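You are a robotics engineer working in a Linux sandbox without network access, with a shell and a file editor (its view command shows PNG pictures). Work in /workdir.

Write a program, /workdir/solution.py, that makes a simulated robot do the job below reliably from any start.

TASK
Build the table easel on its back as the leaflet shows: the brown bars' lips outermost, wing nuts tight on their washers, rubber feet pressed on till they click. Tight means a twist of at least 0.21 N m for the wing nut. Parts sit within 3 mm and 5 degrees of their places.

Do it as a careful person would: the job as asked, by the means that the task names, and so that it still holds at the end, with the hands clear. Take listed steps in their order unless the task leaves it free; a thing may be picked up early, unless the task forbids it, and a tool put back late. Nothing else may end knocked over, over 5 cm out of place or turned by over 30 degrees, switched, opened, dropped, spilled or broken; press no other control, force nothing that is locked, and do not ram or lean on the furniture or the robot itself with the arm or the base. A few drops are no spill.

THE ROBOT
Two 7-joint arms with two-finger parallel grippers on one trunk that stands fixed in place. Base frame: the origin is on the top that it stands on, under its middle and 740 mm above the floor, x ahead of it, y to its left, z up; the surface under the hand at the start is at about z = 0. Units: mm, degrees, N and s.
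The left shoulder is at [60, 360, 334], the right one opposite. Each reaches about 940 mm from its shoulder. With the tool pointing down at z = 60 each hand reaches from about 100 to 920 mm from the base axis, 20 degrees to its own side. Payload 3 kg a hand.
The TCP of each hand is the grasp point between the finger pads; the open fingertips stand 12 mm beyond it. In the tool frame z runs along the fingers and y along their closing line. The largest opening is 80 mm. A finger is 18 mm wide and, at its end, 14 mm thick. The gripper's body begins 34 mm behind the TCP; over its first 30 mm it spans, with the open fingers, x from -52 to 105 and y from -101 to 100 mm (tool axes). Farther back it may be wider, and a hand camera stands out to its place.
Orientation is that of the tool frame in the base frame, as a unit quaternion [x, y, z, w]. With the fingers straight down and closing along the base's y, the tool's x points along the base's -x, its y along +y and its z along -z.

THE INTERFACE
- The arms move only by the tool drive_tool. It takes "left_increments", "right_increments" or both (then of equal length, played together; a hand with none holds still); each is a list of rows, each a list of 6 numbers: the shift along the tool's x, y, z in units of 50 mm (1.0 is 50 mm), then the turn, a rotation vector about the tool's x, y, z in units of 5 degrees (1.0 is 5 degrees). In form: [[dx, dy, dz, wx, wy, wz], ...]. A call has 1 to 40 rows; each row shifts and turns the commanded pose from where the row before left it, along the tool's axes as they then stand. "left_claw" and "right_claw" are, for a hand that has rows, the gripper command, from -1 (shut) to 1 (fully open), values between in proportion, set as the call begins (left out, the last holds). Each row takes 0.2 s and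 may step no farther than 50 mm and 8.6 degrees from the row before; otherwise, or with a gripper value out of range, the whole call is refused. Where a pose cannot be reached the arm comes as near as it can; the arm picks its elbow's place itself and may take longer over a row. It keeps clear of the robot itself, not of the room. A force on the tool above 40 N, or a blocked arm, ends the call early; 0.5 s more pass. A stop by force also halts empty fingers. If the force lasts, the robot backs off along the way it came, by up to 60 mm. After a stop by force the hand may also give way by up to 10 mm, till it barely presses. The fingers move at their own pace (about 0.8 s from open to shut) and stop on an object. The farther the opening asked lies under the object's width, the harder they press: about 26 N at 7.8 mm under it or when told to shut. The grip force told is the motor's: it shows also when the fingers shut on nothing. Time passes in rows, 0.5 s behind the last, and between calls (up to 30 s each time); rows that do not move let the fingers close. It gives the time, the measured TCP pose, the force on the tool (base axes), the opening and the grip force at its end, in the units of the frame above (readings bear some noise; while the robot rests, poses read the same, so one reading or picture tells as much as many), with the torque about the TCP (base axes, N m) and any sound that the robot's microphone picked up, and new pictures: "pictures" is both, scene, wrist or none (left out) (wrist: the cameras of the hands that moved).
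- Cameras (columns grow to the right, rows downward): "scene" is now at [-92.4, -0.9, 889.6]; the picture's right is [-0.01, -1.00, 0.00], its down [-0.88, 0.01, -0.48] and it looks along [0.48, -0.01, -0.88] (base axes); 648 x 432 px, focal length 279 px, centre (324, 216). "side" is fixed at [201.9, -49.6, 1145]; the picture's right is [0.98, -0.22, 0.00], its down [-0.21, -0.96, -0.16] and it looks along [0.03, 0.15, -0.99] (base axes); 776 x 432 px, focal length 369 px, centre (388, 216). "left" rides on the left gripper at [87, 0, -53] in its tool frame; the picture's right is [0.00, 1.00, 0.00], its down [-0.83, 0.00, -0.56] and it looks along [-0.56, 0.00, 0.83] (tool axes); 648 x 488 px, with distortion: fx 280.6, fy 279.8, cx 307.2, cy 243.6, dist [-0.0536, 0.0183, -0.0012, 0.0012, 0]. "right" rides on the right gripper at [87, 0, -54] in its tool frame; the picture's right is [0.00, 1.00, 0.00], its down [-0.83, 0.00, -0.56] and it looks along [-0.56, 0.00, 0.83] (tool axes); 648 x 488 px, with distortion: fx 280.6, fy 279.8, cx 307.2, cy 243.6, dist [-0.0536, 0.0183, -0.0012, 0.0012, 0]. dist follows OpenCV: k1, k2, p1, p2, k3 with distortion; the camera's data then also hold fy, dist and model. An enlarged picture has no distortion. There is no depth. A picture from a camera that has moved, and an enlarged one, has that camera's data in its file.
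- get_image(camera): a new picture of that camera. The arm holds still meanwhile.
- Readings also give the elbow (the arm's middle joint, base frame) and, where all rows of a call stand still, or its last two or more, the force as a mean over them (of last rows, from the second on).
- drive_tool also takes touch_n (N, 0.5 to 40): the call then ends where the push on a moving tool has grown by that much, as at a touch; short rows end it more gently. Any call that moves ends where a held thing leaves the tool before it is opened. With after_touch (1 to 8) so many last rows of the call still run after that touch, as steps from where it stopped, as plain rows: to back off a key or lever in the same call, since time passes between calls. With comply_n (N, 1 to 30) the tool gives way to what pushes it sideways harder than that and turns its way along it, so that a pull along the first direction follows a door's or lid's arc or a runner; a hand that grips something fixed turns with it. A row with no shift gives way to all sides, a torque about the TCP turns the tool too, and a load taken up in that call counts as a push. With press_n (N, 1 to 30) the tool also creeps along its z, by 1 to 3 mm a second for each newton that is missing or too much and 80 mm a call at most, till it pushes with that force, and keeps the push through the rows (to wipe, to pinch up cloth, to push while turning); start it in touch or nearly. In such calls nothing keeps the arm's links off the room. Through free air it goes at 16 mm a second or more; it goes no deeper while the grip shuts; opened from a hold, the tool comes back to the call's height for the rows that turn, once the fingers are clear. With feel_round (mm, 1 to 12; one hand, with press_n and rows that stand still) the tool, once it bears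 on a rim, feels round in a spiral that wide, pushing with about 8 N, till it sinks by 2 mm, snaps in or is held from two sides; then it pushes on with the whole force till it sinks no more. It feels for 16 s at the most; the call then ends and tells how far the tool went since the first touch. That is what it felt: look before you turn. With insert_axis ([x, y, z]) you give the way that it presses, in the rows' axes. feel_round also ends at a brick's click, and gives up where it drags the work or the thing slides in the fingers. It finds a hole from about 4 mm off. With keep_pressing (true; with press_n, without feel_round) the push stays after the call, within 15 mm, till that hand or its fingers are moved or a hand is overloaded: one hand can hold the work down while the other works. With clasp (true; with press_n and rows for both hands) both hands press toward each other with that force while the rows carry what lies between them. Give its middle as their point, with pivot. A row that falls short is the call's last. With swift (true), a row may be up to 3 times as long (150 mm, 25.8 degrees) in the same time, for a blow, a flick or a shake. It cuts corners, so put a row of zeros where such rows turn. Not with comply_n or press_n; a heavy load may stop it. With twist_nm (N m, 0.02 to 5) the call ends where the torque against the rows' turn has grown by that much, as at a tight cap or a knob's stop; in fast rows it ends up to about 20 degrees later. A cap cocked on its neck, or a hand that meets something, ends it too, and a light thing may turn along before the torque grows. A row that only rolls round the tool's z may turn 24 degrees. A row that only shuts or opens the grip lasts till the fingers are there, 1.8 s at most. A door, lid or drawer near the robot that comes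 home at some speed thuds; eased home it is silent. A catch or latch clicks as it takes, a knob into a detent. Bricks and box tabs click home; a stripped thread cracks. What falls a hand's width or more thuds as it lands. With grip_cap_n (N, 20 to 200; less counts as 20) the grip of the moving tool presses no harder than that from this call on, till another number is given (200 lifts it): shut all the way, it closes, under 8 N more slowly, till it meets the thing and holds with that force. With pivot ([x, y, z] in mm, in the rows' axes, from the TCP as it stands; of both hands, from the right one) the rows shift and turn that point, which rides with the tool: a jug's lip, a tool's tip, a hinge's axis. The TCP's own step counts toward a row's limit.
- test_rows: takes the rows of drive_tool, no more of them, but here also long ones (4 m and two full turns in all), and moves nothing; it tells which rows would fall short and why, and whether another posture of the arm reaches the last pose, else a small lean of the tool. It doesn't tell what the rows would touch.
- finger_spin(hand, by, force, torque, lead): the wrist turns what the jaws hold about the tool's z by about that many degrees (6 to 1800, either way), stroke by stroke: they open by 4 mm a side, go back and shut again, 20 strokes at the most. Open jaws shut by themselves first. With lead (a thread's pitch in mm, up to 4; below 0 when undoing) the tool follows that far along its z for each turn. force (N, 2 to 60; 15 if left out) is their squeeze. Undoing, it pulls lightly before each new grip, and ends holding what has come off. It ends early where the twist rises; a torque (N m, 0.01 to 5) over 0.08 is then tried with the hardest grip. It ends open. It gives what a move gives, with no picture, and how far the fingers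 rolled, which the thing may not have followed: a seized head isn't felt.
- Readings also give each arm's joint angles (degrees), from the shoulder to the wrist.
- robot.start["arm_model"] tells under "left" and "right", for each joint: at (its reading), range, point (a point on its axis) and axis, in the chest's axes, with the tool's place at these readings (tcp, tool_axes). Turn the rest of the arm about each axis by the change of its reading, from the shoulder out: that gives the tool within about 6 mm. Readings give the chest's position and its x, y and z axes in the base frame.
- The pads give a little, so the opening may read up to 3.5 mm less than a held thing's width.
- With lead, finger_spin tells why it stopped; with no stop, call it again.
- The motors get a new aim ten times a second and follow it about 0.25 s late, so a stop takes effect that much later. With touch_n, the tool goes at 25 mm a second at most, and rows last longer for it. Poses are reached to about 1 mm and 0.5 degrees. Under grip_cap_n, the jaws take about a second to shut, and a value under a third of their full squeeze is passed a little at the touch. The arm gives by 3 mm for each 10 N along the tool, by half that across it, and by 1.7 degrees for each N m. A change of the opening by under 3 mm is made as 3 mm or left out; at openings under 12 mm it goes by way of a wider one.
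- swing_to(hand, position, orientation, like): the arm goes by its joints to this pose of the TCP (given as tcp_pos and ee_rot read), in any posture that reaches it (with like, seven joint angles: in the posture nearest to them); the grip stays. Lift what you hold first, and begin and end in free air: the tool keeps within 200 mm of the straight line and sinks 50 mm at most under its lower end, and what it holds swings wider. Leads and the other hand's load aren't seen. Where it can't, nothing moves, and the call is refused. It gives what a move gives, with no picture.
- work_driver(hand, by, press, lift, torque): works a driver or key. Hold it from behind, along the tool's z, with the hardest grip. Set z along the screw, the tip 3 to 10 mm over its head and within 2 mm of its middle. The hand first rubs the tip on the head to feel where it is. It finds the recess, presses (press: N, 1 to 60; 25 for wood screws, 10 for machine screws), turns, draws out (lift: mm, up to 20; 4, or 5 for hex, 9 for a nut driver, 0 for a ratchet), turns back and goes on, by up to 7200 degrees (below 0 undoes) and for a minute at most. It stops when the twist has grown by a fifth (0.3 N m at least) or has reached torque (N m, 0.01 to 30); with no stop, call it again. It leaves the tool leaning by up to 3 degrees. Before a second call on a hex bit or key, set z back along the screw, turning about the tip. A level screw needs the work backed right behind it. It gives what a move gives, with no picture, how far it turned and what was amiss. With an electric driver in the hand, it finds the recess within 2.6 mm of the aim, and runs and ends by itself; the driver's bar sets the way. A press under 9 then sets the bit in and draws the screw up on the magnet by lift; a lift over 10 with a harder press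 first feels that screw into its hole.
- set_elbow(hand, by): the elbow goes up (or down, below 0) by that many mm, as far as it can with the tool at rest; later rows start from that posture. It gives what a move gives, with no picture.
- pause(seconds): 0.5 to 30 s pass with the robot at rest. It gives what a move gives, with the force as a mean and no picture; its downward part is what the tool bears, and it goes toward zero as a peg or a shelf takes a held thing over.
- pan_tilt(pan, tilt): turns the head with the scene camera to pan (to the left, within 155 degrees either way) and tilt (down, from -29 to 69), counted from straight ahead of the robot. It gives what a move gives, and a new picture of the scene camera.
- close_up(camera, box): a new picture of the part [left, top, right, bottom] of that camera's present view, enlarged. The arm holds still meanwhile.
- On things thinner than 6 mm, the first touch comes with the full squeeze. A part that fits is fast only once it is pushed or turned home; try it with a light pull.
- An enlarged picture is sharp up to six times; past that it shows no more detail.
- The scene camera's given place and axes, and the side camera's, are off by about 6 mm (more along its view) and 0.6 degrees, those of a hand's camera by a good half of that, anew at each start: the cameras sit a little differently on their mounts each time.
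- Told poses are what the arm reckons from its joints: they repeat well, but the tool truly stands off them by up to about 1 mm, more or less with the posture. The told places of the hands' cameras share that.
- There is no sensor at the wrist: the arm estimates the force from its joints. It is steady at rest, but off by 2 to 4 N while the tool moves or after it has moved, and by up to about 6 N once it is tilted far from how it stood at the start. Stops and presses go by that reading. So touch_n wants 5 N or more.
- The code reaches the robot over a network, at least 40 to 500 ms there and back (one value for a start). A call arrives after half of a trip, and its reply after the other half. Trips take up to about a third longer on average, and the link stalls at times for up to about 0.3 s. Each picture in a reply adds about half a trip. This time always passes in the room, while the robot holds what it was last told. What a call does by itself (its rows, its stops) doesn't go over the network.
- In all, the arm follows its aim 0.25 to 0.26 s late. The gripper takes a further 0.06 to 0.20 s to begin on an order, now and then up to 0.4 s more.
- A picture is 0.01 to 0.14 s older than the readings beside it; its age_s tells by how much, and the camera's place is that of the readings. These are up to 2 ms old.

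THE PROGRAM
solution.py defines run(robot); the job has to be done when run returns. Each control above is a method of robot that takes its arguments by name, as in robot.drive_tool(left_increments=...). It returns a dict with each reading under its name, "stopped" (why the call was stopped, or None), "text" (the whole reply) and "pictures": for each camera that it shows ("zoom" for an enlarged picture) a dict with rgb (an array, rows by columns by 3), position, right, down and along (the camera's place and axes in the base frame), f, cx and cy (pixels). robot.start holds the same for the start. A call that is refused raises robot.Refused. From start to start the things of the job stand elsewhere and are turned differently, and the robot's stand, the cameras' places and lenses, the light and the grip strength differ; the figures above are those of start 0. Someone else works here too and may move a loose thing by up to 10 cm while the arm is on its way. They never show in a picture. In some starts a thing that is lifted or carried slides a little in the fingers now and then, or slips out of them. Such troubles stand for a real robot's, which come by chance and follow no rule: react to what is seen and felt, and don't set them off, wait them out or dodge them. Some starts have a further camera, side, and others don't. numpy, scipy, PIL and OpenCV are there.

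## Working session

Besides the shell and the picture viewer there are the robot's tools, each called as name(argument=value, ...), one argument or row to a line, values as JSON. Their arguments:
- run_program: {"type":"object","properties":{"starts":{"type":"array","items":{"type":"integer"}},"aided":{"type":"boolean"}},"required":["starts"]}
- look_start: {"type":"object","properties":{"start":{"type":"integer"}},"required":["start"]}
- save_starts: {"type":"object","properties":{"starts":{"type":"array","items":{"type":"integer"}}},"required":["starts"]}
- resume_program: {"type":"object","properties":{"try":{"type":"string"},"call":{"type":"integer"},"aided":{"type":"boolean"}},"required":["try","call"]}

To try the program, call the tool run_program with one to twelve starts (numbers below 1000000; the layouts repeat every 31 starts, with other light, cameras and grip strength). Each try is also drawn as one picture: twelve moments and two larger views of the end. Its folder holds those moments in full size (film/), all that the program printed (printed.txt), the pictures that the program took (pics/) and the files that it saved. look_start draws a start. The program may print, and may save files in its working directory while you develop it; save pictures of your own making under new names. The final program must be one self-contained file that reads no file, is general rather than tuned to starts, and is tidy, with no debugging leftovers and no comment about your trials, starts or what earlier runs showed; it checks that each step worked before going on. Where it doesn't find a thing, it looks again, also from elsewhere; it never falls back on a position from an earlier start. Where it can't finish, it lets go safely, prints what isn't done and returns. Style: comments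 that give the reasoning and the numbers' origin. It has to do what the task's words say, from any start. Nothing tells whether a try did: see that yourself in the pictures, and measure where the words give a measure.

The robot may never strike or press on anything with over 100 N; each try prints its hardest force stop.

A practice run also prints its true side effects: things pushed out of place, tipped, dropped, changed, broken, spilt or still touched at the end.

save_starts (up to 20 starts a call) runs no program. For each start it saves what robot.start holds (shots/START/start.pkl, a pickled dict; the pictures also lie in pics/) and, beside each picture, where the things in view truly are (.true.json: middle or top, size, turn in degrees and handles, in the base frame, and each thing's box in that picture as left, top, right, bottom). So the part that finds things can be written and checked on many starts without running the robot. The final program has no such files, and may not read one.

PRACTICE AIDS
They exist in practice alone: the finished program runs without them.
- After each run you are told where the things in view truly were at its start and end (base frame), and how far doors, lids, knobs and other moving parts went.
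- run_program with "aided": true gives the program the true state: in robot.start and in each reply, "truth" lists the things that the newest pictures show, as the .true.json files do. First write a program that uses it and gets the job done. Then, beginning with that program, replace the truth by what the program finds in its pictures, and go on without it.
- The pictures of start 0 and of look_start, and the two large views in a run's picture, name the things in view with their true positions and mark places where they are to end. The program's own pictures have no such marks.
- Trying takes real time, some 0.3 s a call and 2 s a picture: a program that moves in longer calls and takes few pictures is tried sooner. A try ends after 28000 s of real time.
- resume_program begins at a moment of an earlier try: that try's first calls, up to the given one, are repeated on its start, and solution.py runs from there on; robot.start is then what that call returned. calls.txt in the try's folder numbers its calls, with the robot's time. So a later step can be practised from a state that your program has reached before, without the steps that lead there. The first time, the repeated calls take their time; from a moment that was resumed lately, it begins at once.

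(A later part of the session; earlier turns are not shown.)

```bash
cd /workdir && ls && wc -l src/*.py && cat build.py dry.py
```

```text
build.py
d0.txt
d1.txt
dbg.py
dry.py
ex
fix0.pkl
fix_r0.pkl
fixes023.pkl
lay.py
mont.py
pics
runs
seat023.pkl
shots
show.py
solution.py
src
start0
t.py
t2.py
t_bundle.py
   106 src/a_base.py
   126 src/b_arm.py
   122 src/c_shapes.py
   337 src/d_view.py
   119 src/e_space.py
   270 src/f_move.py
   207 src/g_bench.py
   219 src/h_grasp.py
   355 src/i_steps.py
   150 src/j_job.py
  2011 total
import sys,glob
parts=[f for f in sorted(glob.glob('src/*.py'))]
extra=[a for a in sys.argv[1:] if not a.startswith('-')]
text=''.join(open(f).read() for f in parts+extra)
if not extra: text=''.join(l for l in text.splitlines(True) if not l.rstrip().endswith('#DBG'))
open('solution.py','w').write(text)
import dbg,sys,lay,traceback
from dbg import *
EV=[]
def nt(*a,level=1):
    if a[0] in('fetch','move','TROUBLE'): EV.append(a)
dbg.note=nt
class Fake:
    class Refused(Exception): pass
    def __init__(s):
        s.q={h:parked_posture(h) for h in HANDS}; s.o={h:80. for h in HANDS}; s.start=s.reply(); s.start['pictures']={h:None for h in HANDS}; s.n=dict(rows=0,swing=0)
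    def reply(s,text=''):
        r=dict(stopped=None,text=text)
        for h in HANDS:
            T=link_frames(h,s.q[h])[0,7]; r.update({h+'_tcp_pos':T[:3,3],h+'_ee_rot':Rotation.from_matrix(T[:3,:3]).as_quat(),h+'_joint angles':(s.q[h]-ZERO)*SIGN[h],h+'_opening':s.o[h]})
        return r
    def pause(s,**k): return s.reply()
    def drive_tool(s,**k):
        h='left' if 'left_increments' in k else 'right'; T=link_frames(h,s.q[h])[0,7]; P=[]
        for r in k[h+'_increments']: T=T@twist(np.array(r)*(50,50,50,5,5,5)); P.append(T)
        p=glide(h,s.q[h],P+[T,T]); s.n['rows']+=len(P)
        if h+'_claw' in k: s.o[h]=max((k[h+'_claw']+1)*40,15)
        if ((p[-1]<RANGE[:,0])|(p[-1]>RANGE[:,1])).any(): return s.reply('out of reach')
        s.q[h]=p[-1]; return s.reply()
    def swing_to(s,hand,like,**k): s.q[hand]=np.array(like)*SIGN[hand]+ZERO; s.n['swing']+=1; return s.reply()
Bench.locate=lambda *a: None
Bench.search=lambda *a: None
def close_on(self,arm,tool,width): arm.go(tool); arm.grip(0)
Handler.close_on=close_on
def simple(self,job,way):
    arm=job.arms[way.plan.hand]
    if isinstance(self,Tighten):
        h=job.hold(job.frame,way.holder); plan=next(iter(self.strokes(job.site(),arm.hand,h.q)),None)
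        if not plan: raise Trouble('no room to turn')
        arm.travel(job.bench.space(),plan); arm.go(*plan.poses[1:]); arm.rise(55); h.let_go(); h.rise(80); EV.append(('fetch','T',arm.hand,0,'%.1f %.1f'%(plan.cost,way.holder.cost))); return
    arm.travel(job.bench.space(),way.plan)
    if way.holder: arm.anchored=True; h=job.hold(job.frame,way.holder)
    arm.go(*way.plan.poses[1:]); arm.let_go(); arm.rise(70)
    if way.holder: h.let_go(); h.rise(70)
for c in (Lay,Thread,Tighten,Press): c.carry_out=simple
def scene(i):
    tr=lay.truth(i); parts=[]; tall=[np.array([(-1,0,0,710.)])]
    for t in tr:
        k=t['name'].split()[-1]; c=np.array(t['centre']); yaw=t['yaw']
        if k=='leaflet': tall.append(ConvexHull(carry(flat(*c[:2],0,yaw+90 if np.cos(np.radians(yaw+90))>0 else yaw-90)@shift(-96.5),TENT)).equations)
        if k not in KIND: continue
        r=np.eye(4)
        if k=='nut' and t['tilt']>30: r=RESTS[k][1 if t['tilt']>80 else 2]
        if k=='foot' and t['tilt']>30: r=RESTS[k][1]
        if k=='leg': yaw-=0
        z={'washer':17,'board':0}.get(k,9 if k in('nut','foot') and c[2]>15 else 0)
        parts.append(Part(k,SHAPES[k],flat(*c[:2],z,yaw+180*(k=='ledge'))@SHAPES[k].resting(r)))
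    W=[p for p in parts if p.kind=='washer']; parts=[p for p in parts if p.kind!='board']
    if len(W)<4: W=[Part('washer',SHAPES['washer'],flat(242,y,17,90)) for y in(-92,-144,-196,-248)]; parts=[p for p in parts if p.kind!='washer']+W; EV.append(('madeup',))
    m=np.mean([w.T[:3,3] for w in W],0); parts.append(Part('board',SHAPES['board'],flat(*m[:2],0,heading(W[0].T[:,0])+180)@shift(0,48)))
    for k,n in(('nut',4),('foot',2)):
        for j in range(n-sum(p.kind==k for p in parts)): parts.append(Part(k,SHAPES[k],flat(420+40*j,m[1]-200-50*(k=='nut'),0))); EV.append(('madeup',))
    if len(tall)==1: tall.append(ConvexHull(carry(flat(482,parts[0].T[1,3]*0+[p for p in parts if p.kind=='frame'][0].T[1,3]-30),TENT)).equations)
    my=[p for p in parts if p.kind=='mast'][0].middle[1]
    room=Space(None,tall).plus([np.array(block(215,320,my+45,my+200,0,22))]+[lathe([(95,0),(95,150)],shift(45,y)) for y in(360,-360)])
    return parts,room
if __name__=='__main__':
  for i in map(int,sys.argv[1:]):
    EV.clear(); t0=time.time(); r=Fake(); job=Job(r); job.bench.parts,job.bench.room=scene(i); job.bench.table=np.ones(MAP_SIZE,np.uint8)
    job.bench.survey=lambda: None
    try: tr=job.build(); job.stand_back()
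    except Exception: tr=traceback.format_exc()
    print(i,'done',job.done,tr,'cpu %.0f'%(time.time()-t0),r.n,' '.join({'fetch':lambda a:a[2][0]+('' if max(map(float,a[4].replace('costs','').split()))<4 else '!'),'move':lambda a:'[%s %s %d,%d,%d]'%(a[1],a[2][0],*a[3][:2],a[4]),'TROUBLE':lambda a:'<%s>'%a[1],'madeup':lambda a:'?'}[a[0]](a) for a in EV),flush=True)
```

```bash
cd /workdir && cat src/a_base.py src/b_arm.py src/c_shapes.py
```

```text
import itertools
from collections import namedtuple
from functools import lru_cache

import cv2
import numpy as np
from scipy import ndimage
from scipy.optimize import least_squares
from scipy.spatial import ConvexHull
from scipy.spatial.transform import Rotation

HANDS = ("left", "right")
OTHER = {"left": "right", "right": "left"}


class Trouble(Exception):
    """A step did not work. point, if given, is where things may no longer lie as they did."""

    def __init__(self, reason, point=None):
        super().__init__(reason)
        self.point = point


# ---------------------------------------------------------------- poses
# A pose is a 4 x 4 matrix; lengths are in mm and angles in degrees.

def shift(x=0.0, y=0.0, z=0.0):
    T = np.eye(4)
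    T[:3, 3] = x, y, z
    return T


def turn(axis, angle):
    i, j = {"x": (1, 2), "y": (2, 0), "z": (0, 1)}[axis]
    c, s = np.cos(np.radians(angle)), np.sin(np.radians(angle))
    T = np.eye(4)
    T[i, i], T[i, j], T[j, i], T[j, j] = c, -s, s, c
    return T


def twist(v):
    """The pose for a shift v[:3] and a rotation vector v[3:]."""
    T = shift(*v[:3])
    T[:3, :3] = Rotation.from_rotvec(v[3:], degrees=True).as_matrix()
    return T


def untwist(T):
    return np.r_[T[:3, 3], Rotation.from_matrix(T[:3, :3]).as_rotvec(degrees=True)]


def inv(T):
    out = np.eye(4)
    out[:3, :3] = T[:3, :3].T
    out[:3, 3] = -T[:3, :3].T @ T[:3, 3]
    return out


def carry(T, points):
    return np.asarray(points, float) @ T[:3, :3].T + T[:3, 3]


def flat(x, y, z=0.0, yaw=0.0):
    return shift(x, y, z) @ turn("z", yaw)


def heading(v):
    return np.degrees(np.arctan2(v[1], v[0]))


def wrap(angle):
    return (angle + 180) % 360 - 180


def norm(v):
    return np.linalg.norm(v, axis=-1)


def down(point, yaw, tilt=0.0):
    """Tool pose with the fingers down and the camera's side toward yaw; tilt raises that side."""
    return flat(*point, yaw) @ turn("x", 180) @ turn("y", tilt)


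def raised(T, by):
    return shift(z=by) @ T


def at_least(T, z):
    return raised(T, max(0, z - T[2, 3]))


def lean(T):
    """How far T's z axis is from upright."""
    return np.degrees(np.arccos(np.clip(T[2, 2], -1, 1)))


def between(A, B, step, angle):
    """Poses on the straight way from A to B, B included, no farther apart than step and angle."""
    way, spin = B[:3, 3] - A[:3, 3], untwist(inv(A) @ B)[3:]
    count = max(1, int(np.ceil(max(norm(way) / step, norm(spin) / angle) - 1e-6)))
    shares = np.arange(1, count + 1)[:, None] / count
    poses = np.tile(A, (count, 1, 1))
    poses[:, :3, :3] = A[:3, :3] @ Rotation.from_rotvec(shares * spin, degrees=True).as_matrix()
    poses[:, :3, 3] += shares * way
    return list(poses)


# ---------------------------------------------------------------- the arms
# Link lengths and joint ranges are those of robot.start["arm_model"], put in Denavit-Hartenberg
# form (a, d, alpha). A joint reading r stands for the angle SIGN * r + ZERO.

SHOULDER = {"left": np.array([60.0, 360, 334]), "right": np.array([60.0, -360, 334])}
SIGN = {"left": np.array([-1, 1, -1, -1, -1, -1, -1]), "right": np.array([1, 1, 1, -1, 1, -1, 1])}
ZERO = np.array([0, 0, 0, 0, 0, 180, 45])
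LINKS = np.array([turn("x", alpha) @ shift(a, 0, d) for a, d, alpha in [
    (0, 0, 0), (0, 0, -90), (0, 316, 90), (82.5, 0, 90), (-82.5, 384, -90), (0, 0, 90), (88, 0, 90)]])
TOOL = shift(z=207) @ turn("z", 135)
RANGE = np.array([[-164, 164], [-99, 99], [-164, 164], [-174, -6], [-164, 164], [1, 213], [-164, 164]])

# Balls (x, y, z, radius) that fill the seven links and the hand, each in its own frame.
BALLS = [
    [(0, -70, 0, 58), (0, -30, 0, 60), (0, 0, -70, 60), (0, 0, -120, 60), (0, 0, -170, 60)],
    [(0, 0, 30, 60), (0, 0, 70, 58), (0, -70, 0, 58), (0, -120, 0, 58), (0, -170, 0, 58)],
    [(0, 0, -60, 55), (0, 0, -100, 60), (80, 55, 0, 55), (80, 20, 0, 55)],
    [(0, 0, 20, 55), (0, 0, 55, 55), (-80, 95, 0, 58), (-80, 60, 0, 55)],
    [(0, 0, -260, 56), (0, 0, -220, 55), (0, 50, -180, 42), (0, 80, -130, 30), (0, 88, -80, 30), (0, 35, 0, 50), (0, 78, 0, 50)],
    [(0, 0, 5, 50), (86, 35, 0, 47), (86, -10, 0, 47)],
    [(0, 0, 70, 46), (35, 35, 82, 30), (55, 55, 84, 25)],
    [(0, y, z, 24) for y in (-80, -48, -16, 16, 48, 80) for z in (-54, -86)]
    + [(88, 0, -63, 21), (55, 0, -80, 14), (-40, 0, -62, 23)],
]
BALL_LINK = np.array([i for i, link in enumerate(BALLS) for _ in link])
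BALL_AT = np.array([ball for link in BALLS for ball in link], float)
# What never moves: the two arms' plinths and the camera mast between them with its clamp.
FIXED = np.array(
    [(60 + x, side + y, z, r) for side in (360, -360)
     for x, y, z, r in [(0, 0, 35, 74), (0, 0, 95, 68), (-60, 45, 20, 60), (-60, -45, 20, 60), (-70, 0, 65, 62)]]
    + [(0, 0, 25, 48), (0, 0, 70, 42), (40, 0, 110, 30), (-5, 0, 115, 36), (-70, 0, 120, 38)]
    + [(-10 - 0.25 * rise, 0, 150 + rise, 26) for rise in range(0, 760, 38)], float)


def link_frames(hand, q):
    """Frames of the seven links and of the tool for the postures q: (n, 8, 4, 4)."""
    q = np.radians(np.atleast_2d(q))
    joints = np.zeros(q.shape + (4, 4))
    joints[..., 0, 0] = joints[..., 1, 1] = np.cos(q)
    joints[..., 1, 0] = np.sin(q)
    joints[..., 0, 1] = -joints[..., 1, 0]
    joints[..., 2, 2] = joints[..., 3, 3] = 1
    steps, frames = LINKS @ joints, np.empty((len(q), 8, 4, 4))
    T = shift(*SHOULDER[hand])
    for i in range(7):
        T = frames[:, i] = T @ steps[:, i]
    frames[:, 7] = T @ TOOL
    return frames


def solve_arm(hand, T):
    """All postures that reach T, in closed form for every third degree of the last joint.

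    The last joint fixes the wrist centre, whose distance from the shoulder gives the elbow's bend;
    the forearm lies square to the sixth axis (two ways), and the shoulder follows (two ways).
    """
    def dot(a, b):
        return (a * b).sum(-1, keepdims=True)

    x7, y7, z7, centre = (T @ inv(TOOL))[:3].T
    q7 = np.radians(np.repeat(np.arange(-162, 163, 3.0), 4))[:, None]
    wrist_way = np.resize([1, 1, -1, -1], len(q7))[:, None]
    shoulder_way = np.resize([1, -1], len(q7))[:, None]
    x6, z6 = np.cos(q7) * x7 - np.sin(q7) * y7, np.sin(q7) * x7 + np.cos(q7) * y7
    reach = centre - 88 * x6 - SHOULDER[hand]
    upper, fore, offset = 316, 384, 82.5
    a, b = upper * fore - offset ** 2, offset * (upper + fore)
    with np.errstate(invalid="ignore", divide="ignore"):
        spare = dot(reach, reach) - upper ** 2 - fore ** 2 - 2 * offset ** 2
        q4 = -np.arccos(spare / 2 / np.hypot(a, b)) - np.arctan2(b, a)
        s, c = np.sin(q4), np.cos(q4)
        across, along = upper * s + offset * c - offset, upper * c - offset * s + fore
        u, v = dot(x6, reach), -dot(z7, reach)
        q6 = np.arctan2(u, v) + wrist_way * np.arccos(along / np.hypot(u, v))
        z5, x5 = np.sin(q6) * x6 - np.cos(q6) * z7, np.cos(q6) * x6 + np.sin(q6) * z7
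        x4 = (reach - along * z5) / across
        q5 = np.arctan2(dot(x4, z6), dot(x4, x5))
        z3, x3 = s * x4 + c * z5, c * x4 - s * z5
        q2 = shoulder_way * np.arccos(z3[:, 2:])
        q1 = np.arctan2(shoulder_way * z3[:, 1:2], shoulder_way * z3[:, :1])
        x2 = np.c_[np.cos(q2) * np.cos(q1), np.cos(q2) * np.sin(q1), -np.sin(q2)]
        q3 = np.arctan2(dot(x3, np.c_[-np.sin(q1), np.cos(q1), 0 * q1]), dot(x3, x2))
        q = np.degrees(np.c_[q1, q2, q3, q4, q5, q6, q7])
        q[:, 5] = (q[:, 5] + 70) % 360 - 70
    return q[((q >= RANGE[:, 0]) & (q <= RANGE[:, 1])).all(1)]


def glide(hand, q, poses):
    """The postures that rows through these poses lead to: the arm moves its joints the least it can."""
    path = [np.array(q, float)]
    frames = link_frames(hand, q)[0]
    for A, B in zip([frames[7]] + list(poses), poses):
        for T in between(A, B, 30, 8):
            axes, arms = frames[:7, :3, 2], frames[7, :3, 3] - frames[:7, :3, 3]
            J = np.r_[np.cross(axes, arms).T / 200, axes.T]     # 200 mm weigh as much as a radian
            R = T[:3, :3] @ frames[7, :3, :3].T
            miss = np.r_[(T[:3, 3] - frames[7, :3, 3]) / 200, (R - R.T)[[2, 0, 1], [1, 2, 0]] / 2]
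            step = np.degrees(J.T @ np.linalg.solve(J @ J.T + 1e-6 * np.eye(6), miss))
            # Near a singular posture the joints would race; such a path counts as out of range.
            path.append(path[-1] + step if abs(step).max() < 30 else RANGE[:, 1] + 1.0)
            if ((path[-1] < RANGE[:, 0]) | (path[-1] > RANGE[:, 1])).any():
            frames = link_frames(hand, path[-1])[0]


def awkwardness(q):
    """0 for a plain elbow-up posture; grows with twisted links, a long reach and near the joints' ends."""
    room = np.minimum(q - RANGE[:, 0], RANGE[:, 1] - q)
    wanted = np.array([20, 12, 20, 8, 20, 15, 15])
    return (6 * (np.maximum(0, 1 - room / wanted) ** 2).sum(-1) + (np.maximum(0, q[..., 3] + 95) / 25) ** 2
            + (q[..., 2] / 50) ** 2 + (q[..., 4] / 70) ** 2 + (q[..., 0] / 130) ** 2)


def arm_balls(frames):
    """The centres (n, m, 3) of an arm's balls."""
    F = frames[:, BALL_LINK]
    return (F[..., :3, :3] @ BALL_AT[:, :3, None])[..., 0] + F[..., :3, 3]


def gap(a, ra, b, rb):
    """Least distance between two sets of balls, for each posture."""
    squares = (a * a).sum(-1)[..., None] + (b * b).sum(-1)[..., None, :] - 2 * a @ np.swapaxes(b, -1, -2)
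    return (np.sqrt(np.maximum(squares, 0)) - ra[:, None] - rb).min((-2, -1))


# ---------------------------------------------------------------- the parts
# Sizes are those of the kit, measured in the hand cameras' pictures. Every part has z up and its
# origin on its underside, midway between its holes.

class Shape:
    """A part as convex solids, with points along the edges that a camera can find.

    solids: (corners, ink), with no ink for mere bulk; rings: (pose, radius, ink within), rims that
    face along the pose's z.
    """

    def __init__(self, solids, rings=()):
        self.solids = [np.array(corners, float) for corners, _ in solids]
        self.inks = [ink for _, ink in solids]
        self.colour = self.inks[0]
        self.corners = np.vstack(self.solids)
        self.middle = (self.corners.min(0) + self.corners.max(0)) / 2
        self.radius = norm(self.corners - self.middle).max()
        self.faces, rows = [], []
        for index, corners in enumerate(self.solids):
            hull = ConvexHull(corners)
            self.faces.append(np.unique(hull.equations.round(5), axis=0))
            normal = hull.equations[:, :3]
            for i, j in [(i, j) for i, near in enumerate(hull.neighbors) for j in near if i < j]:
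                if self.inks[index] and normal[i] @ normal[j] < 0.9999:
                    a, b = corners[np.intersect1d(hull.simplices[i], hull.simplices[j])]
                    count = int(min(norm(b - a) / 2, 5) + norm(b - a) / 12 + 0.6)
                    lower, upper = sorted((normal[i], normal[j]), key=lambda face: face[2])
                    rows += [(a + (b - a) * (k + 0.5) / count, (b - a) / norm(b - a), upper, lower,
                              index, self.inks[index]) for k in range(count)]
        for (T, radius, ink), angle in itertools.product(rings, range(0, 360, 15)):
            out, along, up = (T @ turn("z", angle))[:3, :3].T
            rows.append((T[:3, 3] + radius * out, along, up, -out, -1, ink))
        self.point, self.along, self.face_a, self.face_b, self.solid, self.ink = map(np.array, zip(*rows))
        self.brim = (self.face_a[:, 2] > 0.99) & (abs(self.face_b[:, 2]) < 0.01) & (self.ink == "wood")
        self.cloud = np.vstack([self.point, self.corners])

    def at(self, T):
        return [carry(T, solid) for solid in self.solids]

    def resting(self, T=np.eye(4)):
        """The pose in which the part, turned by T, rests on z = 0 with its middle over the origin."""
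        return shift(*-carry(T, self.middle)[:2], -carry(T, self.corners)[:, 2].min()) @ T


def block(x0, x1, y0, y1, z0, z1):
    return list(itertools.product((x0, x1), (y0, y1), (z0, z1)))


def lathe(profile, T=np.eye(4), sides=24):
    """Corners of a round solid about T's z axis; profile lists (radius, height)."""
    angles = np.arange(sides) * 2 * np.pi / sides
    return carry(T, [(r * np.cos(a), r * np.sin(a), z) for r, z in profile for a in angles])


FRAME_TOP, PLY = 14.0, 12.0                 # thickness of the frame, and of the sticks and bars
STUD_TOP, DOWEL_TOP = 50.0, 22.0
BAR_TOP = FRAME_TOP + 2 * PLY
DOWELS = np.array([(-87.5, 0), (87.5, 0)])  # the frame's x runs from the long cross bar to the short one
STUDS = np.array([(-87.5, 75), (-87.5, -75), (87.5, 37), (87.5, -37)])
LEG_SPAN = norm(STUDS[2] - STUDS[0])
PEG_ROOT, PEG_TIP = -LEG_SPAN / 2 - 55, -LEG_SPAN / 2 - 69
WASHER_THICK, NUT_BOSS, FOOT_LONG = 1.6, 8.0, 20.0
BOARD_TOP, PERCH_TOP = 9.0, 17.0
PERCHES = np.array([(x, -48, PERCH_TOP) for x in (-78, -26, 26, 78)])       # where the washers lie on the board
STUD_PROFILE = [(3, 39), (3, STUD_TOP - 1.3), (2, STUD_TOP)]


def drilled(solids, span):
    return Shape(solids, [(shift(side * span / 2, 0, PLY), 3.55, "hole") for side in (1, -1)])


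def lipped(half, span, lip_half, lip_top):
    """A brown bar; its pale lip stands along the edge at +y."""
    return drilled([(block(-half, half, -12, 12, 0, PLY), "wood"),
                    (block(-lip_half, lip_half, 4, 12, PLY, lip_top), "pale")], span)


def wing(side):
    outline = [(5, 1.6), (11, 4), (16.1, 10.3), (15.2, 16), (13.6, 17.7), (9.2, 17.7), (4.7, 8)]
    return [(side * x, y, z) for x, z in outline for y in (-1.5, 1.5)]


SHAPES = {
    "frame": Shape(
        [(block(-99.5, -75.5, -90, 90, 0, FRAME_TOP), "wood"), (block(75.5, 99.5, -52, 52, 0, FRAME_TOP), "wood"),
         (block(-75.5, 75.5, -11, 11, 0, FRAME_TOP), "wood")]
        + [(lathe([(3, FRAME_TOP), (3, DOWEL_TOP)], shift(*d), 12), "hole") for d in DOWELS]
        + [(lathe(STUD_PROFILE, shift(*s), 12), "steel") for s in STUDS]),
    "mast": drilled([(block(-102.5, 162.5, -10, 10, 0, PLY) + block(177.5, 177.5, -5, 5, 0, PLY)[:4], "wood")], 175),
    "leg": drilled([(block(PEG_ROOT, LEG_SPAN / 2 + 18, -9, 9, 0, PLY), "wood"),
                    (lathe([(5, PEG_TIP), (5, PEG_ROOT)], shift(z=PLY / 2) @ turn("y", 90), 16), "wood")], LEG_SPAN),
    "ledge": lipped(92, 150, 45, 32),
    "bar": lipped(54, 74, 12, 24),
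    # A washer's flank mirrors what it lies on, so only its top face shows.
    "washer": Shape([(lathe([(9, WASHER_THICK - 0.05), (9, WASHER_THICK)]), "steel")], [(shift(z=WASHER_THICK), 3.3, "rim")]),
    "nut": Shape([(lathe([(6.9, 0), (5.6, NUT_BOSS)]), "brass"), (wing(1), "brass"), (wing(-1), "brass")],
                 [(shift(z=NUT_BOSS), 3.15, "rim")]),
    "foot": Shape([(lathe([(8, 0), (9, FOOT_LONG - 2), (7.7, FOOT_LONG)]), "black")]),     # its mouth is at z = 0
    "board": Shape([(block(-100, 100, -70, 70, 0, BOARD_TOP), "board")]
                   + [(block(x - 5, x + 5, y - 13, y + 13, BOARD_TOP, z), None) for x, y, z in PERCHES]),
    "stud": Shape([(lathe(STUD_PROFILE, sides=16), "steel")], [(shift(z=STUD_TOP), 2, "rim")]),
}
WOOD = ("frame", "mast", "leg", "ledge", "bar")
# The ways in which a loose part can lie, the plain one first.
RESTS = {**dict.fromkeys(WOOD + ("board", "washer"), [np.eye(4)]),
         "nut": [np.eye(4), turn("x", 114), turn("y", 47)],
         "foot": [np.eye(4), turn("y", 87), turn("y", 180)]}
TENT = np.array(block(0, 193, -210, 210, 0, 0)[::2] + [(96.5, y, 265) for y in (-210, 210)])    # a leaflet, stood up


def hand_solids(opening):
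    """The pads, the fingers' shanks and the hand's body in the tool frame, a little oversize."""
    solids = [block(-20, 20, -102, 102, -100, -33)]
    for side in (1, -1):
        inner = opening / 2 - 0.4
        pad = block(-9.6, 9.6, inner, inner + 15, -7.5, 12.5)
        shank = block(-9.6, 9.6, inner + 6, inner + 15.5, -7, -6) + block(-11.5, 11.5, inner + 10, inner + 27, -36, -22)
        solids += [np.array(pad) * (1, side, 1), np.array(shank) * (1, side, 1)]
    return [np.array(solid, float) for solid in solids]
```

```bash
cd /workdir && cat src/d_view.py src/e_space.py
```

```text
# ---------------------------------------------------------------- pictures

def ramp(value, low, high):
    return np.clip((value - low) / (high - low), 0, 1)


def disc(radius):
    return cv2.getStructuringElement(cv2.MORPH_ELLIPSE, (2 * int(radius) + 1,) * 2)


def stencil(shape, outlines, grow=0):
    """A mask with the hull of each set of (row, column) points filled in."""
    mask = np.zeros(shape, np.uint8)
    for points in outlines:
        hull = cv2.convexHull((np.clip(points[:, ::-1], -1e4, 1e4) * 8).round().astype(np.int32))
        cv2.fillConvexPoly(mask, hull, 1, shift=3)
    return cv2.dilate(mask, disc(grow)) if grow else mask


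def sample(image, pixels):
    grid = np.asarray(pixels, np.float32).reshape(len(pixels), -1, 2)
    found = cv2.remap(np.asarray(image, np.float32), grid, None, cv2.INTER_LINEAR, borderMode=cv2.BORDER_REPLICATE)
    return found.reshape(np.shape(pixels)[:-1] + image.shape[2:])


def tints(rgb):
    """Red and blue against green, as logarithms, so that shade does not change them."""
    log = np.log(rgb + 8.0)
    return log[..., 0] - log[..., 1], log[..., 2] - log[..., 1], log[..., 1]


def mat_colour(rgb):
    """The tints of the green mat in this camera: the yardstick for its colour cast."""
    red, blue, light = tints(cv2.blur(rgb, (5, 5)).astype(np.float32))
    green = (red + blue < -0.15) & (red < -0.04) & (blue < 0.03)
    if green.mean() < 0.03:
        return None
    return np.array([np.median(tint[green]) for tint in (red, blue, light)])


MOUNT = shift(86.65, 0, -53) @ turn("y", -34.18) @ turn("z", 90)       # where a hand's camera is told to sit


class View:
    """An enlarged picture from a hand's camera, with the camera's pose and the hand that hides part of it."""

    def __init__(self, picture, tcp, opening, mount, mat, load):
        self.rgb = picture["rgb"][..., :3].astype(np.float32)
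        self.size = np.array(self.rgb.shape[1::-1])
        # The camera's data count from a pixel's corner, OpenCV from its middle.
        self.f, self.centre = picture["f"], np.array([picture["cx"], picture["cy"]]) - 0.5
        # The camera's axes are given in more digits than the tool's; its place strays from the tool's by 1 mm.
        self.tool = shift(*tcp)
        axes = np.c_[picture["right"], picture["down"], picture["along"]]
        self.tool[:3, :3] = Rotation.from_matrix(axes @ MOUNT[:3, :3].T).as_matrix()
        self.T, self.opening, self.mat = self.tool @ mount, opening, mat
        self.hide(load)
        self.inked = lru_cache(None)(lambda name: self.ink(cv2.GaussianBlur(self.rgb, (0, 0), 0.8), name))

    def hide(self, load):
        """Say what the hand holds, if that counts as in the way."""
        self.hiders = [carry(self.tool, solid) for solid in hand_solids(self.opening) + (load.solids if load else [])]

    def project(self, points):
        p = carry(inv(self.T), points)
        return p[..., :2] / np.maximum(p[..., 2:], 1) * self.f + self.centre

    def ground(self, pixels, z):
        """Where the rays through these pixels meet the level z."""
        slope = (np.asarray(pixels, float) - self.centre) / self.f
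        rays = np.concatenate([slope, np.ones_like(slope[..., :1])], -1) @ self.T[:3, :3].T
        return self.T[:3, 3] + rays * (z - self.T[2, 3]) / np.minimum(rays[..., 2:], -1e-3)

    def inside(self, pixels, margin=2):
        return ((pixels >= margin) & (pixels <= self.size - 1 - margin)).all(-1)

    def ink(self, rgb, name):
        """How surely (0 to 1) each colour is of this kind, judged against the mat's."""
        red, blue, light = (tint - base for tint, base in zip(tints(rgb), self.mat))
        warmth = red - blue
        if name in ("wood", "brass"):       # both have far more red than blue, but brass is yellower
            yellow = ramp(-red - blue, -0.12, 0.08)
            return ramp(warmth, 0.25, 0.45) * (yellow if name == "brass" else 1 - yellow)
        if name == "mat":
            return ramp(-red, -0.2, -0.1) * ramp(-abs(blue), -0.25, -0.15)
        if name == "board":
            return ramp(-warmth, 0.2, 0.35)
        if name == "black":
            return ramp(red, 0.06, 0.16) * ramp(-abs(warmth - 0.05), -0.32, -0.2) * ramp(-light, 0.1, 0.35)
        return ramp(red, 0.02, 0.12) * ramp(-abs(warmth), -0.32, -0.2) * ramp(light, -0.1, 0.15)

    def paint(self, solids, grow=0):
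        """The mask of these convex solids (corners in the base frame)."""
        return stencil(self.size[::-1], [self.project(corners)[:, ::-1] for corners in solids], grow)


def hidden(eye, points, faces):
    """Which points lie behind or within the convex solid with these faces, as seen from eye."""
    at_eye = faces[:, :3] @ eye + faces[:, 3]
    rate = (points - eye) @ faces[:, :3].T
    with np.errstate(divide="ignore", invalid="ignore"):
        crossing = -at_eye / rate
    enters = np.where(rate < 0, crossing, 0).max(1)
    leaves = np.where(rate > 0, crossing, 1).min(1)
    return np.minimum(leaves, 1) > enters


def find_edges(view, shape, T, reach):
    """Look across each visible edge of the shape at T, up to reach mm either way.

    Gives the shape's points, the pixels where their edges were found, the edges' normals in the
    picture, the mm for each pixel there, and a weight from 0 to 1 for each find.
    """
    eye = carry(inv(T), view.T[:3, 3])
    sight = eye - shape.point
    front_a, front_b = (sight * shape.face_a).sum(1) > 0, (sight * shape.face_b).sum(1) > 0
    ring = shape.solid < 0
    # Besides the outline, a flat top shows against its own flanks, which get less light.
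    crease = shape.brim & front_a & front_b
    keep = np.flatnonzero(np.where(ring, front_a, front_a != front_b) | crease)
    points = carry(T, shape.point[keep])
    pixels = view.project(points)
    scale = carry(inv(view.T), points)[:, 2] / view.f
    seen = view.inside(pixels, 4) & (scale > 0)
    for index, faces in enumerate(shape.faces):
        own = (shape.solid[keep] == index) | (ring[keep] & (index == 0))
        seen &= own | ~hidden(eye, shape.point[keep], faces + (0, 0, 0, -0.15))
    for corners in view.hiders:
        seen &= ~hidden(view.T[:3, 3], points, ConvexHull(corners).equations)
    keep, points, pixels, scale = keep[seen], points[seen], pixels[seen], scale[seen]
    if len(keep) < 3:
        return shape.point[:0], pixels[:0], pixels[:0], scale[:0], scale[:0]
    along = view.project(points + 0.1 * shape.along[keep] @ T[:3, :3].T) - pixels
    along /= norm(along)[:, None] + 1e-9
    normal = along[:, ::-1] * (1, -1)
    level = (ring | shape.brim)[keep]
    outward = np.where(level[:, None], shape.face_b[keep], shape.face_a[keep] + shape.face_b[keep])
    outward = view.project(points + 0.1 * outward @ T[:3, :3].T) - pixels
    normal *= np.sign((normal * outward).sum(1) + 1e-12)[:, None]

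    stride = np.maximum(reach / scale / 12, 0.6)[:, None]
    steps = np.arange(-15, 16)
    lines = pixels[:, None] + (steps * stride)[..., None] * normal[:, None]
    profile = sum(sample(view.rgb, lines + k * (stride * along)[:, None]) for k in (-1.2, 0, 1.2)) / 3
    before, after = profile[:, :-6], profile[:, 6:]
    contrast = norm(profile[:, 4:-2] - profile[:, 2:-4]) / (norm(profile[:, 3:-3]) + 60)
    # The part's own colour should end at its edge; a hole is darker than what surrounds it.
    darker = np.log((before.sum(-1) + 30) / (after.sum(-1) + 30))
    right_way = np.full(contrast.shape, 0.5)
    for ink in set(shape.ink[keep]) - {"rim"}:
        rows = shape.ink[keep] == ink
        if ink == "hole":
            right_way[rows] = ramp(np.where(ring[keep][rows, None], darker[rows], -darker[rows]), 0, 0.3)
        elif ink == "pale":
            right_way[rows] = view.ink(before[rows], "wood") * np.maximum(ramp(darker[rows], 0, 0.3), 1 - view.ink(after[rows], "wood"))
        else:
            own = view.ink(before[rows], ink)
            ends = np.maximum(own - view.ink(after[rows], ink), 0) * ~crease[keep][rows, None]
            right_way[rows] = np.maximum(ends, own * ramp(darker[rows], 0, 0.4) * shape.brim[keep][rows, None])
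    distance = abs(steps[3:-3]) * stride * scale[:, None] / np.maximum(reach, 1.5 * scale[:, None])
    merit = np.sqrt(contrast) * (0.1 + right_way) * np.exp(-distance ** 2 / 2) * (distance <= 1.01)
    rows = np.arange(len(keep))
    best = np.clip(merit.argmax(1), 1, merit.shape[1] - 2)
    for _ in range(2):
        best = np.clip(best - 1 + contrast[rows[:, None], best[:, None] + (-1, 0, 1)].argmax(1), 1, merit.shape[1] - 2)
    low, mid, high = (contrast[rows, best + k] for k in (-1, 0, 1))
    offset = steps[3:-3][best] + np.clip((high - low) / np.maximum(2 * (2 * mid - low - high), 1e-6), -0.5, 0.5)
    weight = ramp(mid, 0.015, 0.06) * (0.1 + 0.9 * ramp(right_way[rows, best], 0, 0.5))
    return shape.point[keep], pixels + offset[:, None] * stride * normal, normal, scale, weight


ON_TABLE = np.array([30, 30, 0, 0, 0, 30.0])


def fit(view, shape, T, give=ON_TABLE, reaches=(5, 3, 1.5, 0.8), axes=np.eye(3)):
    """Move the shape from T till its edges lie on the picture's.

    give: how far it may be off along and about the axes (mm, degrees; 0 holds it).
    Gives the pose, and the share of its visible edges that were found in place.
    """
    start, change, support = T, np.zeros(6), 0.0
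    pivot = shift(*T[:3, 3])
    pivot[:3, :3] = axes

    def moved(v):
        return pivot @ twist(v) @ inv(pivot) @ start

    for reach in reaches:
        points, found, normal, scale, weight = find_edges(view, shape, T, reach)
        if len(points) < 8:
            return T, 0.0

        def miss(v):
            return ((view.project(carry(moved(v), points)) - found) * normal).sum(1) * scale

        error = miss(change)
        slope = np.stack([(miss(change + 0.01 * unit) - error) / 0.01 * size if size else 0 * error
                          for unit, size in zip(np.eye(6), give)], 1)
        now = np.divide(change, give, out=np.zeros(6), where=np.array(give) > 0)
        step = np.zeros(6)
        for width in (1.0, 0.6, 0.4, 0.4):
            # Neighbouring edge points err alike, so each counts as uncertain by 0.4 mm.
            trust = weight / (1 + ((error + slope @ step) / np.maximum(width * reach / 2, scale / 2)) ** 2) ** 2 / 0.4 ** 2
            step = -np.linalg.solve((slope.T * trust) @ slope + np.eye(6), (slope.T * trust) @ error + now)
        change = change + step * give
        T = moved(change)
        support = float(np.mean(ramp(weight, 0, 0.6) * (abs(error + slope @ step) < np.maximum(0.6, 1.1 * scale))))
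    return T, support


# Straight edges of the pad at +y that its camera sees, as (one end, other end, way out of the pad), with
# y counted from the gripping face: two borders with the finger's white shell, and the pad's two ends.
PAD_EDGES = np.array([[(8.6, 9.65, 9), (9, 9.5, -4), (0, 1, 0)], [(7, 8.1, -5.7), (-7, 8.1, -5.7), (0, 1, 0)],
                      [(7.9, 2, 10.67), (7.9, 6.5, 10.67), (0, 0, 1)], [(-8.8, 2, -5.17), (-8.8, 6, -5.25), (0, 0, -1)]])


def seat_camera(views):
    """How a hand's camera truly sits, from pictures of its own pads; and the share of their edges found."""
    def edges(view):
        lines = PAD_EDGES + np.outer((1, 1, 0), (0, view.opening / 2, 0))
        a, b, out = np.concatenate([lines, lines * (1, -1, 1)]).repeat(8, 0).transpose(1, 0, 2)
        points = a + (b - a) * np.resize(np.linspace(0, 1, 8), len(a))[:, None]
        return [carry(inv(MOUNT), p) for p in (points, points + 0.01 * (b - a), points + out)]

    def pixels(view, points):
        return points[..., :2] / points[..., 2:] * view.f + view.centre

    # First the shift that has dark within the edges and light beyond them.
    ticks = np.arange(-9, 9.1, 0.75)
    trials = np.array(list(itertools.product(ticks, ticks, 2 * ticks)))
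    points, _, out = (p[::2] - trials[:, None] for p in edges(views[0]))
    light = np.log(views[0].rgb.sum(-1) + 30)
    step = sample(light, pixels(views[0], out)) - sample(light, pixels(views[0], 2 * points - out))
    change = np.r_[trials[np.minimum(step, 0.6).mean(1).argmax()], 0, 0, 0]
    for reach in (2, 1.2, 0.8):
        finds, weights = [], []
        for view in views:
            points = edges(view)
            at, along, out = (pixels(view, carry(inv(twist(change)), p)) for p in points)
            normal = (along - at)[:, ::-1] * (1, -1) / norm(along - at)[:, None]
            normal *= np.sign((normal * (out - at)).sum(1))[:, None]
            scale = points[0][:, 2:] / view.f
            steps = np.linspace(-reach, reach, 25) / scale
            profile = sample(view.rgb, at[:, None] + steps[..., None] * normal[:, None]).sum(-1)
            rise = ndimage.gaussian_filter1d(profile, 1.2, order=1, mode="nearest")
            peak = np.maximum(rise - 0.6 * rise.max(1, keepdims=True), 1e-9)
            found = at + ((peak * steps).sum(1) / peak.sum(1))[:, None] * normal
            finds.append((view, points[0], found, normal * scale))
            weights.append(ramp(rise.max(1) * 12 / reach, 20, 60) * view.inside(at, 5))

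        def misses(v):
            return np.array([((pixels(view, carry(inv(twist(v)), points)) - found) * normal).sum(1)
                             for view, points, found, normal in finds])

        # The camera may be off by several mm but only 0.25 degrees; an edge point is sure to 0.25 mm.
        change = least_squares(lambda v: np.r_[(misses(v) * weights).ravel() / 0.25, v / (9, 9, 9, 0.25, 0.25, 0.25)],
                               change, loss="soft_l1").x
    return MOUNT @ twist(change), float(np.mean((abs(misses(change)) < 0.25) & (np.array(weights) > 0.3)))


def slide(image, inside, beside, blind=0):
    """Where the mask inside best covers the image's ink while the mask beside stays off it: score, cell.

    A blind cell counts as a fair match on both sides, so that what is seen decides.
    """
    within, around = image * (1 - blind) + 0.6 * blind, image * (1 - blind) + 0.05 * blind
    kernel = np.dstack([inside / max(inside.sum(), 1), beside / -max(float(beside.sum()), 1)])
    scores = cv2.matchTemplate(np.dstack([within, around]).astype(np.float32), kernel.astype(np.float32), cv2.TM_CCORR)
    return float(scores.max()), np.array(np.unravel_index(scores.argmax(), scores.shape))


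def spot(view, shape, poses, reach):
    """Slide the shape's outline, in each pose, up to reach mm over the table. Gives (score, pose) for each."""
    level = carry(poses[0], shape.corners)[:, 2].mean()
    shadows = np.array([view.ground(view.project(carry(T, shape.corners)), level)[:, :2] for T in poses])
    low, high = shadows.min((0, 1)), shadows.max((0, 1))
    cell = max((high - low).max() / 80, reach / 100)
    size, spare = ((high - low) / cell).astype(int) + 10, int(reach / cell)
    grid = np.dstack([*np.indices(size + 2 * spare) - 5 - spare, np.zeros(size + 2 * spare)]) * cell + (*low, level)
    pixels = view.project(grid)
    width = (int(np.clip(np.median(norm(pixels[1:] - pixels[:-1])), 1, 15)),) * 2
    image = sample(cv2.blur(view.inked(shape.colour), width), pixels)
    blind = (~view.inside(pixels) | (sample(view.paint(view.hiders), pixels) > 0)).astype(np.float32)
    if shape.colour == "wood":      # an end may lie under the robot's white plinth or behind a leaflet
        blind = np.maximum(blind, sample(cv2.blur(view.inked("steel"), width), pixels))
    found = []
    for T, shadow in zip(poses, shadows):
        inside = stencil(size, np.split((shadow - low) / cell + 5, np.cumsum([len(s) for s in shape.solids])[:-1]))
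        score, at = slide(image, inside, cv2.dilate(inside, disc(3)) - inside, blind)
        found.append((score, shift(*(at - spare) * cell) @ T))
    return found


Sighting = namedtuple("Sighting", "score kind T")


def identify(view, shapes, point, reach):
    """Which of the shapes (by kind) best explains the picture near point (on what it rests on), and how it lies.

    The score is 1 for a flawless match.
    """
    best = Sighting(0, None, None)
    for kind, shape in shapes.items():
        for rest in map(shape.resting, RESTS[kind]):
            round_ = kind in ("washer", "foot") and lean(rest) % 180 < 1
            yaws = np.arange(0, 360, 360 if round_ else 3 if shape.radius > 40 else 10)
            found = spot(view, shape, [flat(*point, yaw) @ rest for yaw in yaws], reach)
            scores = np.array([score for score, _ in found])
            # Many parts have nearly the same outline end for end; their edges and holes decide.
            for index in {scores.argmax(), (scores - (abs(wrap(yaws - yaws[scores.argmax()])) < 150)).argmax()}:
                outline, T = found[index]
                if outline > max(0.35, 2 * best.score - 1):
                    size = min(shape.radius / 8, 5)
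                    give = ON_TABLE * (1, 1, 1, 1, 1, not round_)
                    # A stick's long sides fit wherever it is along its length, so it is tried from three places.
                    T, support = max((fit(view, shape, T @ shift(x), give, (size, size * 0.6, size * 0.4, 0.7))
                                      for x in ((0, -6, 6) if kind in WOOD else (0,))), key=lambda fitted: fitted[1])
                    note("   try", kind, round(lean(rest)), "%.2f %.2f" % (outline, support), level=2)  #DBG
                    best = max(best, Sighting((outline + support) / 2, kind, T), key=lambda s: s.score)
    return best


def clues(view, known):
    """Blobs of a part's colour on the mat or the board, other than these solids: (ink, mask), largest first."""
    masked = view.paint(known, 3) | view.paint(view.hiders, 4)
    ground = np.maximum(view.inked("mat"), view.inked("board"))
    found = []
    for ink in ("board", "wood", "brass", "black", "steel"):
        mask = cv2.morphologyEx((view.inked(ink) > 0.5) * (1 - masked), cv2.MORPH_OPEN, disc(1))
        labels, _ = ndimage.label(mask, np.ones((3, 3)))
        for index in np.flatnonzero(np.bincount(labels.ravel())[1:] >= 14) + 1:
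            blob = (labels == index).astype(np.uint8)
            around = (cv2.dilate(blob, disc(5)) > cv2.dilate(blob, disc(2))) & (masked == 0)
            if around.any() and ground[around].mean() > 0.55:
                found.append((ink, blob))
    return sorted(found, key=lambda clue: -int(clue[1].sum()))


# ---------------------------------------------------------------- free space

MAP_CORNER, MAP_SIZE = np.array([-150, -1100]), np.array([1000, 2200])     # the table, in cells of 1 mm
Plan = namedtuple("Plan", "hand poses path cost")       # path lists the postures on the way through the poses


def skin(x0, x1, y0, y1, z0, z1, step):
    """Points all over a box."""
    ticks = [np.linspace(a, b, int(np.ceil((b - a) / step)) + 1) for a, b in ((x0, x1), (y0, y1), (z0, z1))]
    points = np.stack(np.meshgrid(*ticks), -1).reshape(-1, 3)
    return points[((points == (x0, y0, z0)) | (points == (x1, y1, z1))).any(1)]


@lru_cache(None)
def hand_points(opening):
    """Points on the fingers, the hand's body, the box behind it and the camera, in the tool frame."""
    points = [skin(-20, 20, -102, 102, -90, -33, 11), skin(-53, -20, -26, 26, -80, -44, 12),
              skin(66, 91, -23, 23, -80, -48, 12), skin(91, 105, -23, 23, -85, -66, 12)]
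    for side in (1, -1):
        inner = opening / 2
        finger = [skin(-9, 9, inner, inner + 14, -6, 12, 4.7), skin(-10, 10, inner + 8, inner + 20, -21, -13, 8),
                  skin(-11, 11, inner + 10, inner + 27, -33, -22, 8)]
        points += [part * (1, side, 1) for part in finger]
    return np.vstack(points)


def parked(hand):
    """Where an idle hand waits: high, and out on its own side."""
    side = 1 if hand == "left" else -1
    return down((330, 590 * side, 400), 180 + 40 * side, 20)


@lru_cache(None)
def parked_posture(hand):
    q = solve_arm(hand, parked(hand))
    return q[awkwardness(q).argmin()]


class Space:
    """The room as the arms must respect it: a map of heights for what is low, faces for what is tall.

    Under a map of heights a hand that is clear somewhere is clear all the way up from there, so
    hands come and go straight up and down.
    """

    def __init__(self, heights=None, tall=()):
        self.heights = np.zeros(MAP_SIZE, np.uint8) if heights is None else heights
        self.tall = list(tall)

    def plus(self, solids, margin=1):
        heights = self.heights.copy()
        for corners in solids:
            cells = corners[:, :2] - MAP_CORNER
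            low = np.clip(cells.min(0) - margin - 2, 0, MAP_SIZE - 1).astype(int)
            high = np.clip(cells.max(0) + margin + 3, low + 1, MAP_SIZE).astype(int)
            top = np.uint8(np.clip(np.ceil(corners[:, 2].max()), 0, 255))
            window = heights[low[0]:high[0], low[1]:high[1]]
            np.maximum(window, stencil(window.shape, [cells - low], margin) * top, out=window)
        return Space(heights, self.tall)

    def height(self, points):
        cells = np.clip((points[..., :2] - MAP_CORNER + 0.5).astype(int), 0, MAP_SIZE - 1)
        return self.heights[cells[..., 0], cells[..., 1]]

    def off_tall(self, points):
        """How far, at least, each point is from all tall things."""
        apart = np.full(points.shape[:-1], 1e3)
        for faces in self.tall:
            apart = np.minimum(apart, (points @ faces[:, :3].T + faces[:, 3]).max(-1))
        return apart

    def headroom(self, poses, points, margin=10):
        """For each pose, how high these points of it stand over what is under them; -1000 by a tall thing."""
        poses = np.reshape(poses, (-1, 4, 4))
        placed = points @ poses[:, :3, :3].transpose(0, 2, 1) + poses[:, None, :3, 3]
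        room = (placed[..., 2] - self.height(placed)).min(1)
        return np.where(self.off_tall(placed).min(1) > margin, room, -1e3)

    def admits(self, hand, q, beside=None, slack=0):
        """Which postures keep the arm off itself, the other arm (in the posture beside) and the room.

        The gaps are those from which on the robot's own guard lets an arm pass, less slack.
        """
        q = np.atleast_2d(q)
        balls, radii = arm_balls(link_frames(hand, q)), BALL_AT[:, 3]
        other = arm_balls(link_frames(OTHER[hand], parked_posture(OTHER[hand]) if beside is None else beside))
        root, moving, outer, links = BALL_LINK < 2, BALL_LINK > 1, BALL_LINK > 3, (BALL_LINK > 1) & (BALL_LINK < 7)
        return (((q >= RANGE[:, 0]) & (q <= RANGE[:, 1])).all(1)
                & (gap(balls[:, outer], radii[outer], balls[:, root], radii[root]) > 15 - slack)
                & (gap(balls[:, moving], radii[moving], FIXED[:, :3], FIXED[:, 3]) > 12 - slack)
                & (gap(balls[:, moving], radii[moving], other, radii) > 38 - slack)
                & ((self.off_tall(balls[:, links]) - radii[links]).min(1) > 12 - slack)
                & ((balls[:, links, 2] - radii[links] - self.height(balls[:, links])).min(1) > 15 - slack))

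    def postures(self, hand, T, beside=None):
        """The admitted postures that reach T, plainest first; only the plainest few."""
        q = solve_arm(hand, T)
        cost = awkwardness(q)
        q = q[cost.argsort()][:(cost < 9).sum()]
        for batch in (q[:6], q[6:30:2], q[30::4]):
            if len(batch) and len(found := batch[self.admits(hand, batch, beside)]):
                return found
        return q[:0]

    def takes(self, tool, opening):
        """Whether there is room for a hand."""
        return self.headroom(tool, hand_points(round(opening)))[0] > -0.1

    def plan(self, hand, poses, key=-1, beside=None):
        """A plan for rows through these poses, with the posture chosen at poses[key]; or None."""
        key %= len(poses)
        q = self.postures(hand, poses[key], beside)
        for start in q[np.unique([0, len(q) // 2, len(q) - 1])] if len(q) else ():
            path = np.vstack([glide(hand, start, poses[:key][::-1])[::-1], glide(hand, start, poses[key + 1:])])
            if self.admits(hand, path, beside).all():
                return Plan(hand, list(poses), path, awkwardness(path).max())
        return None
```

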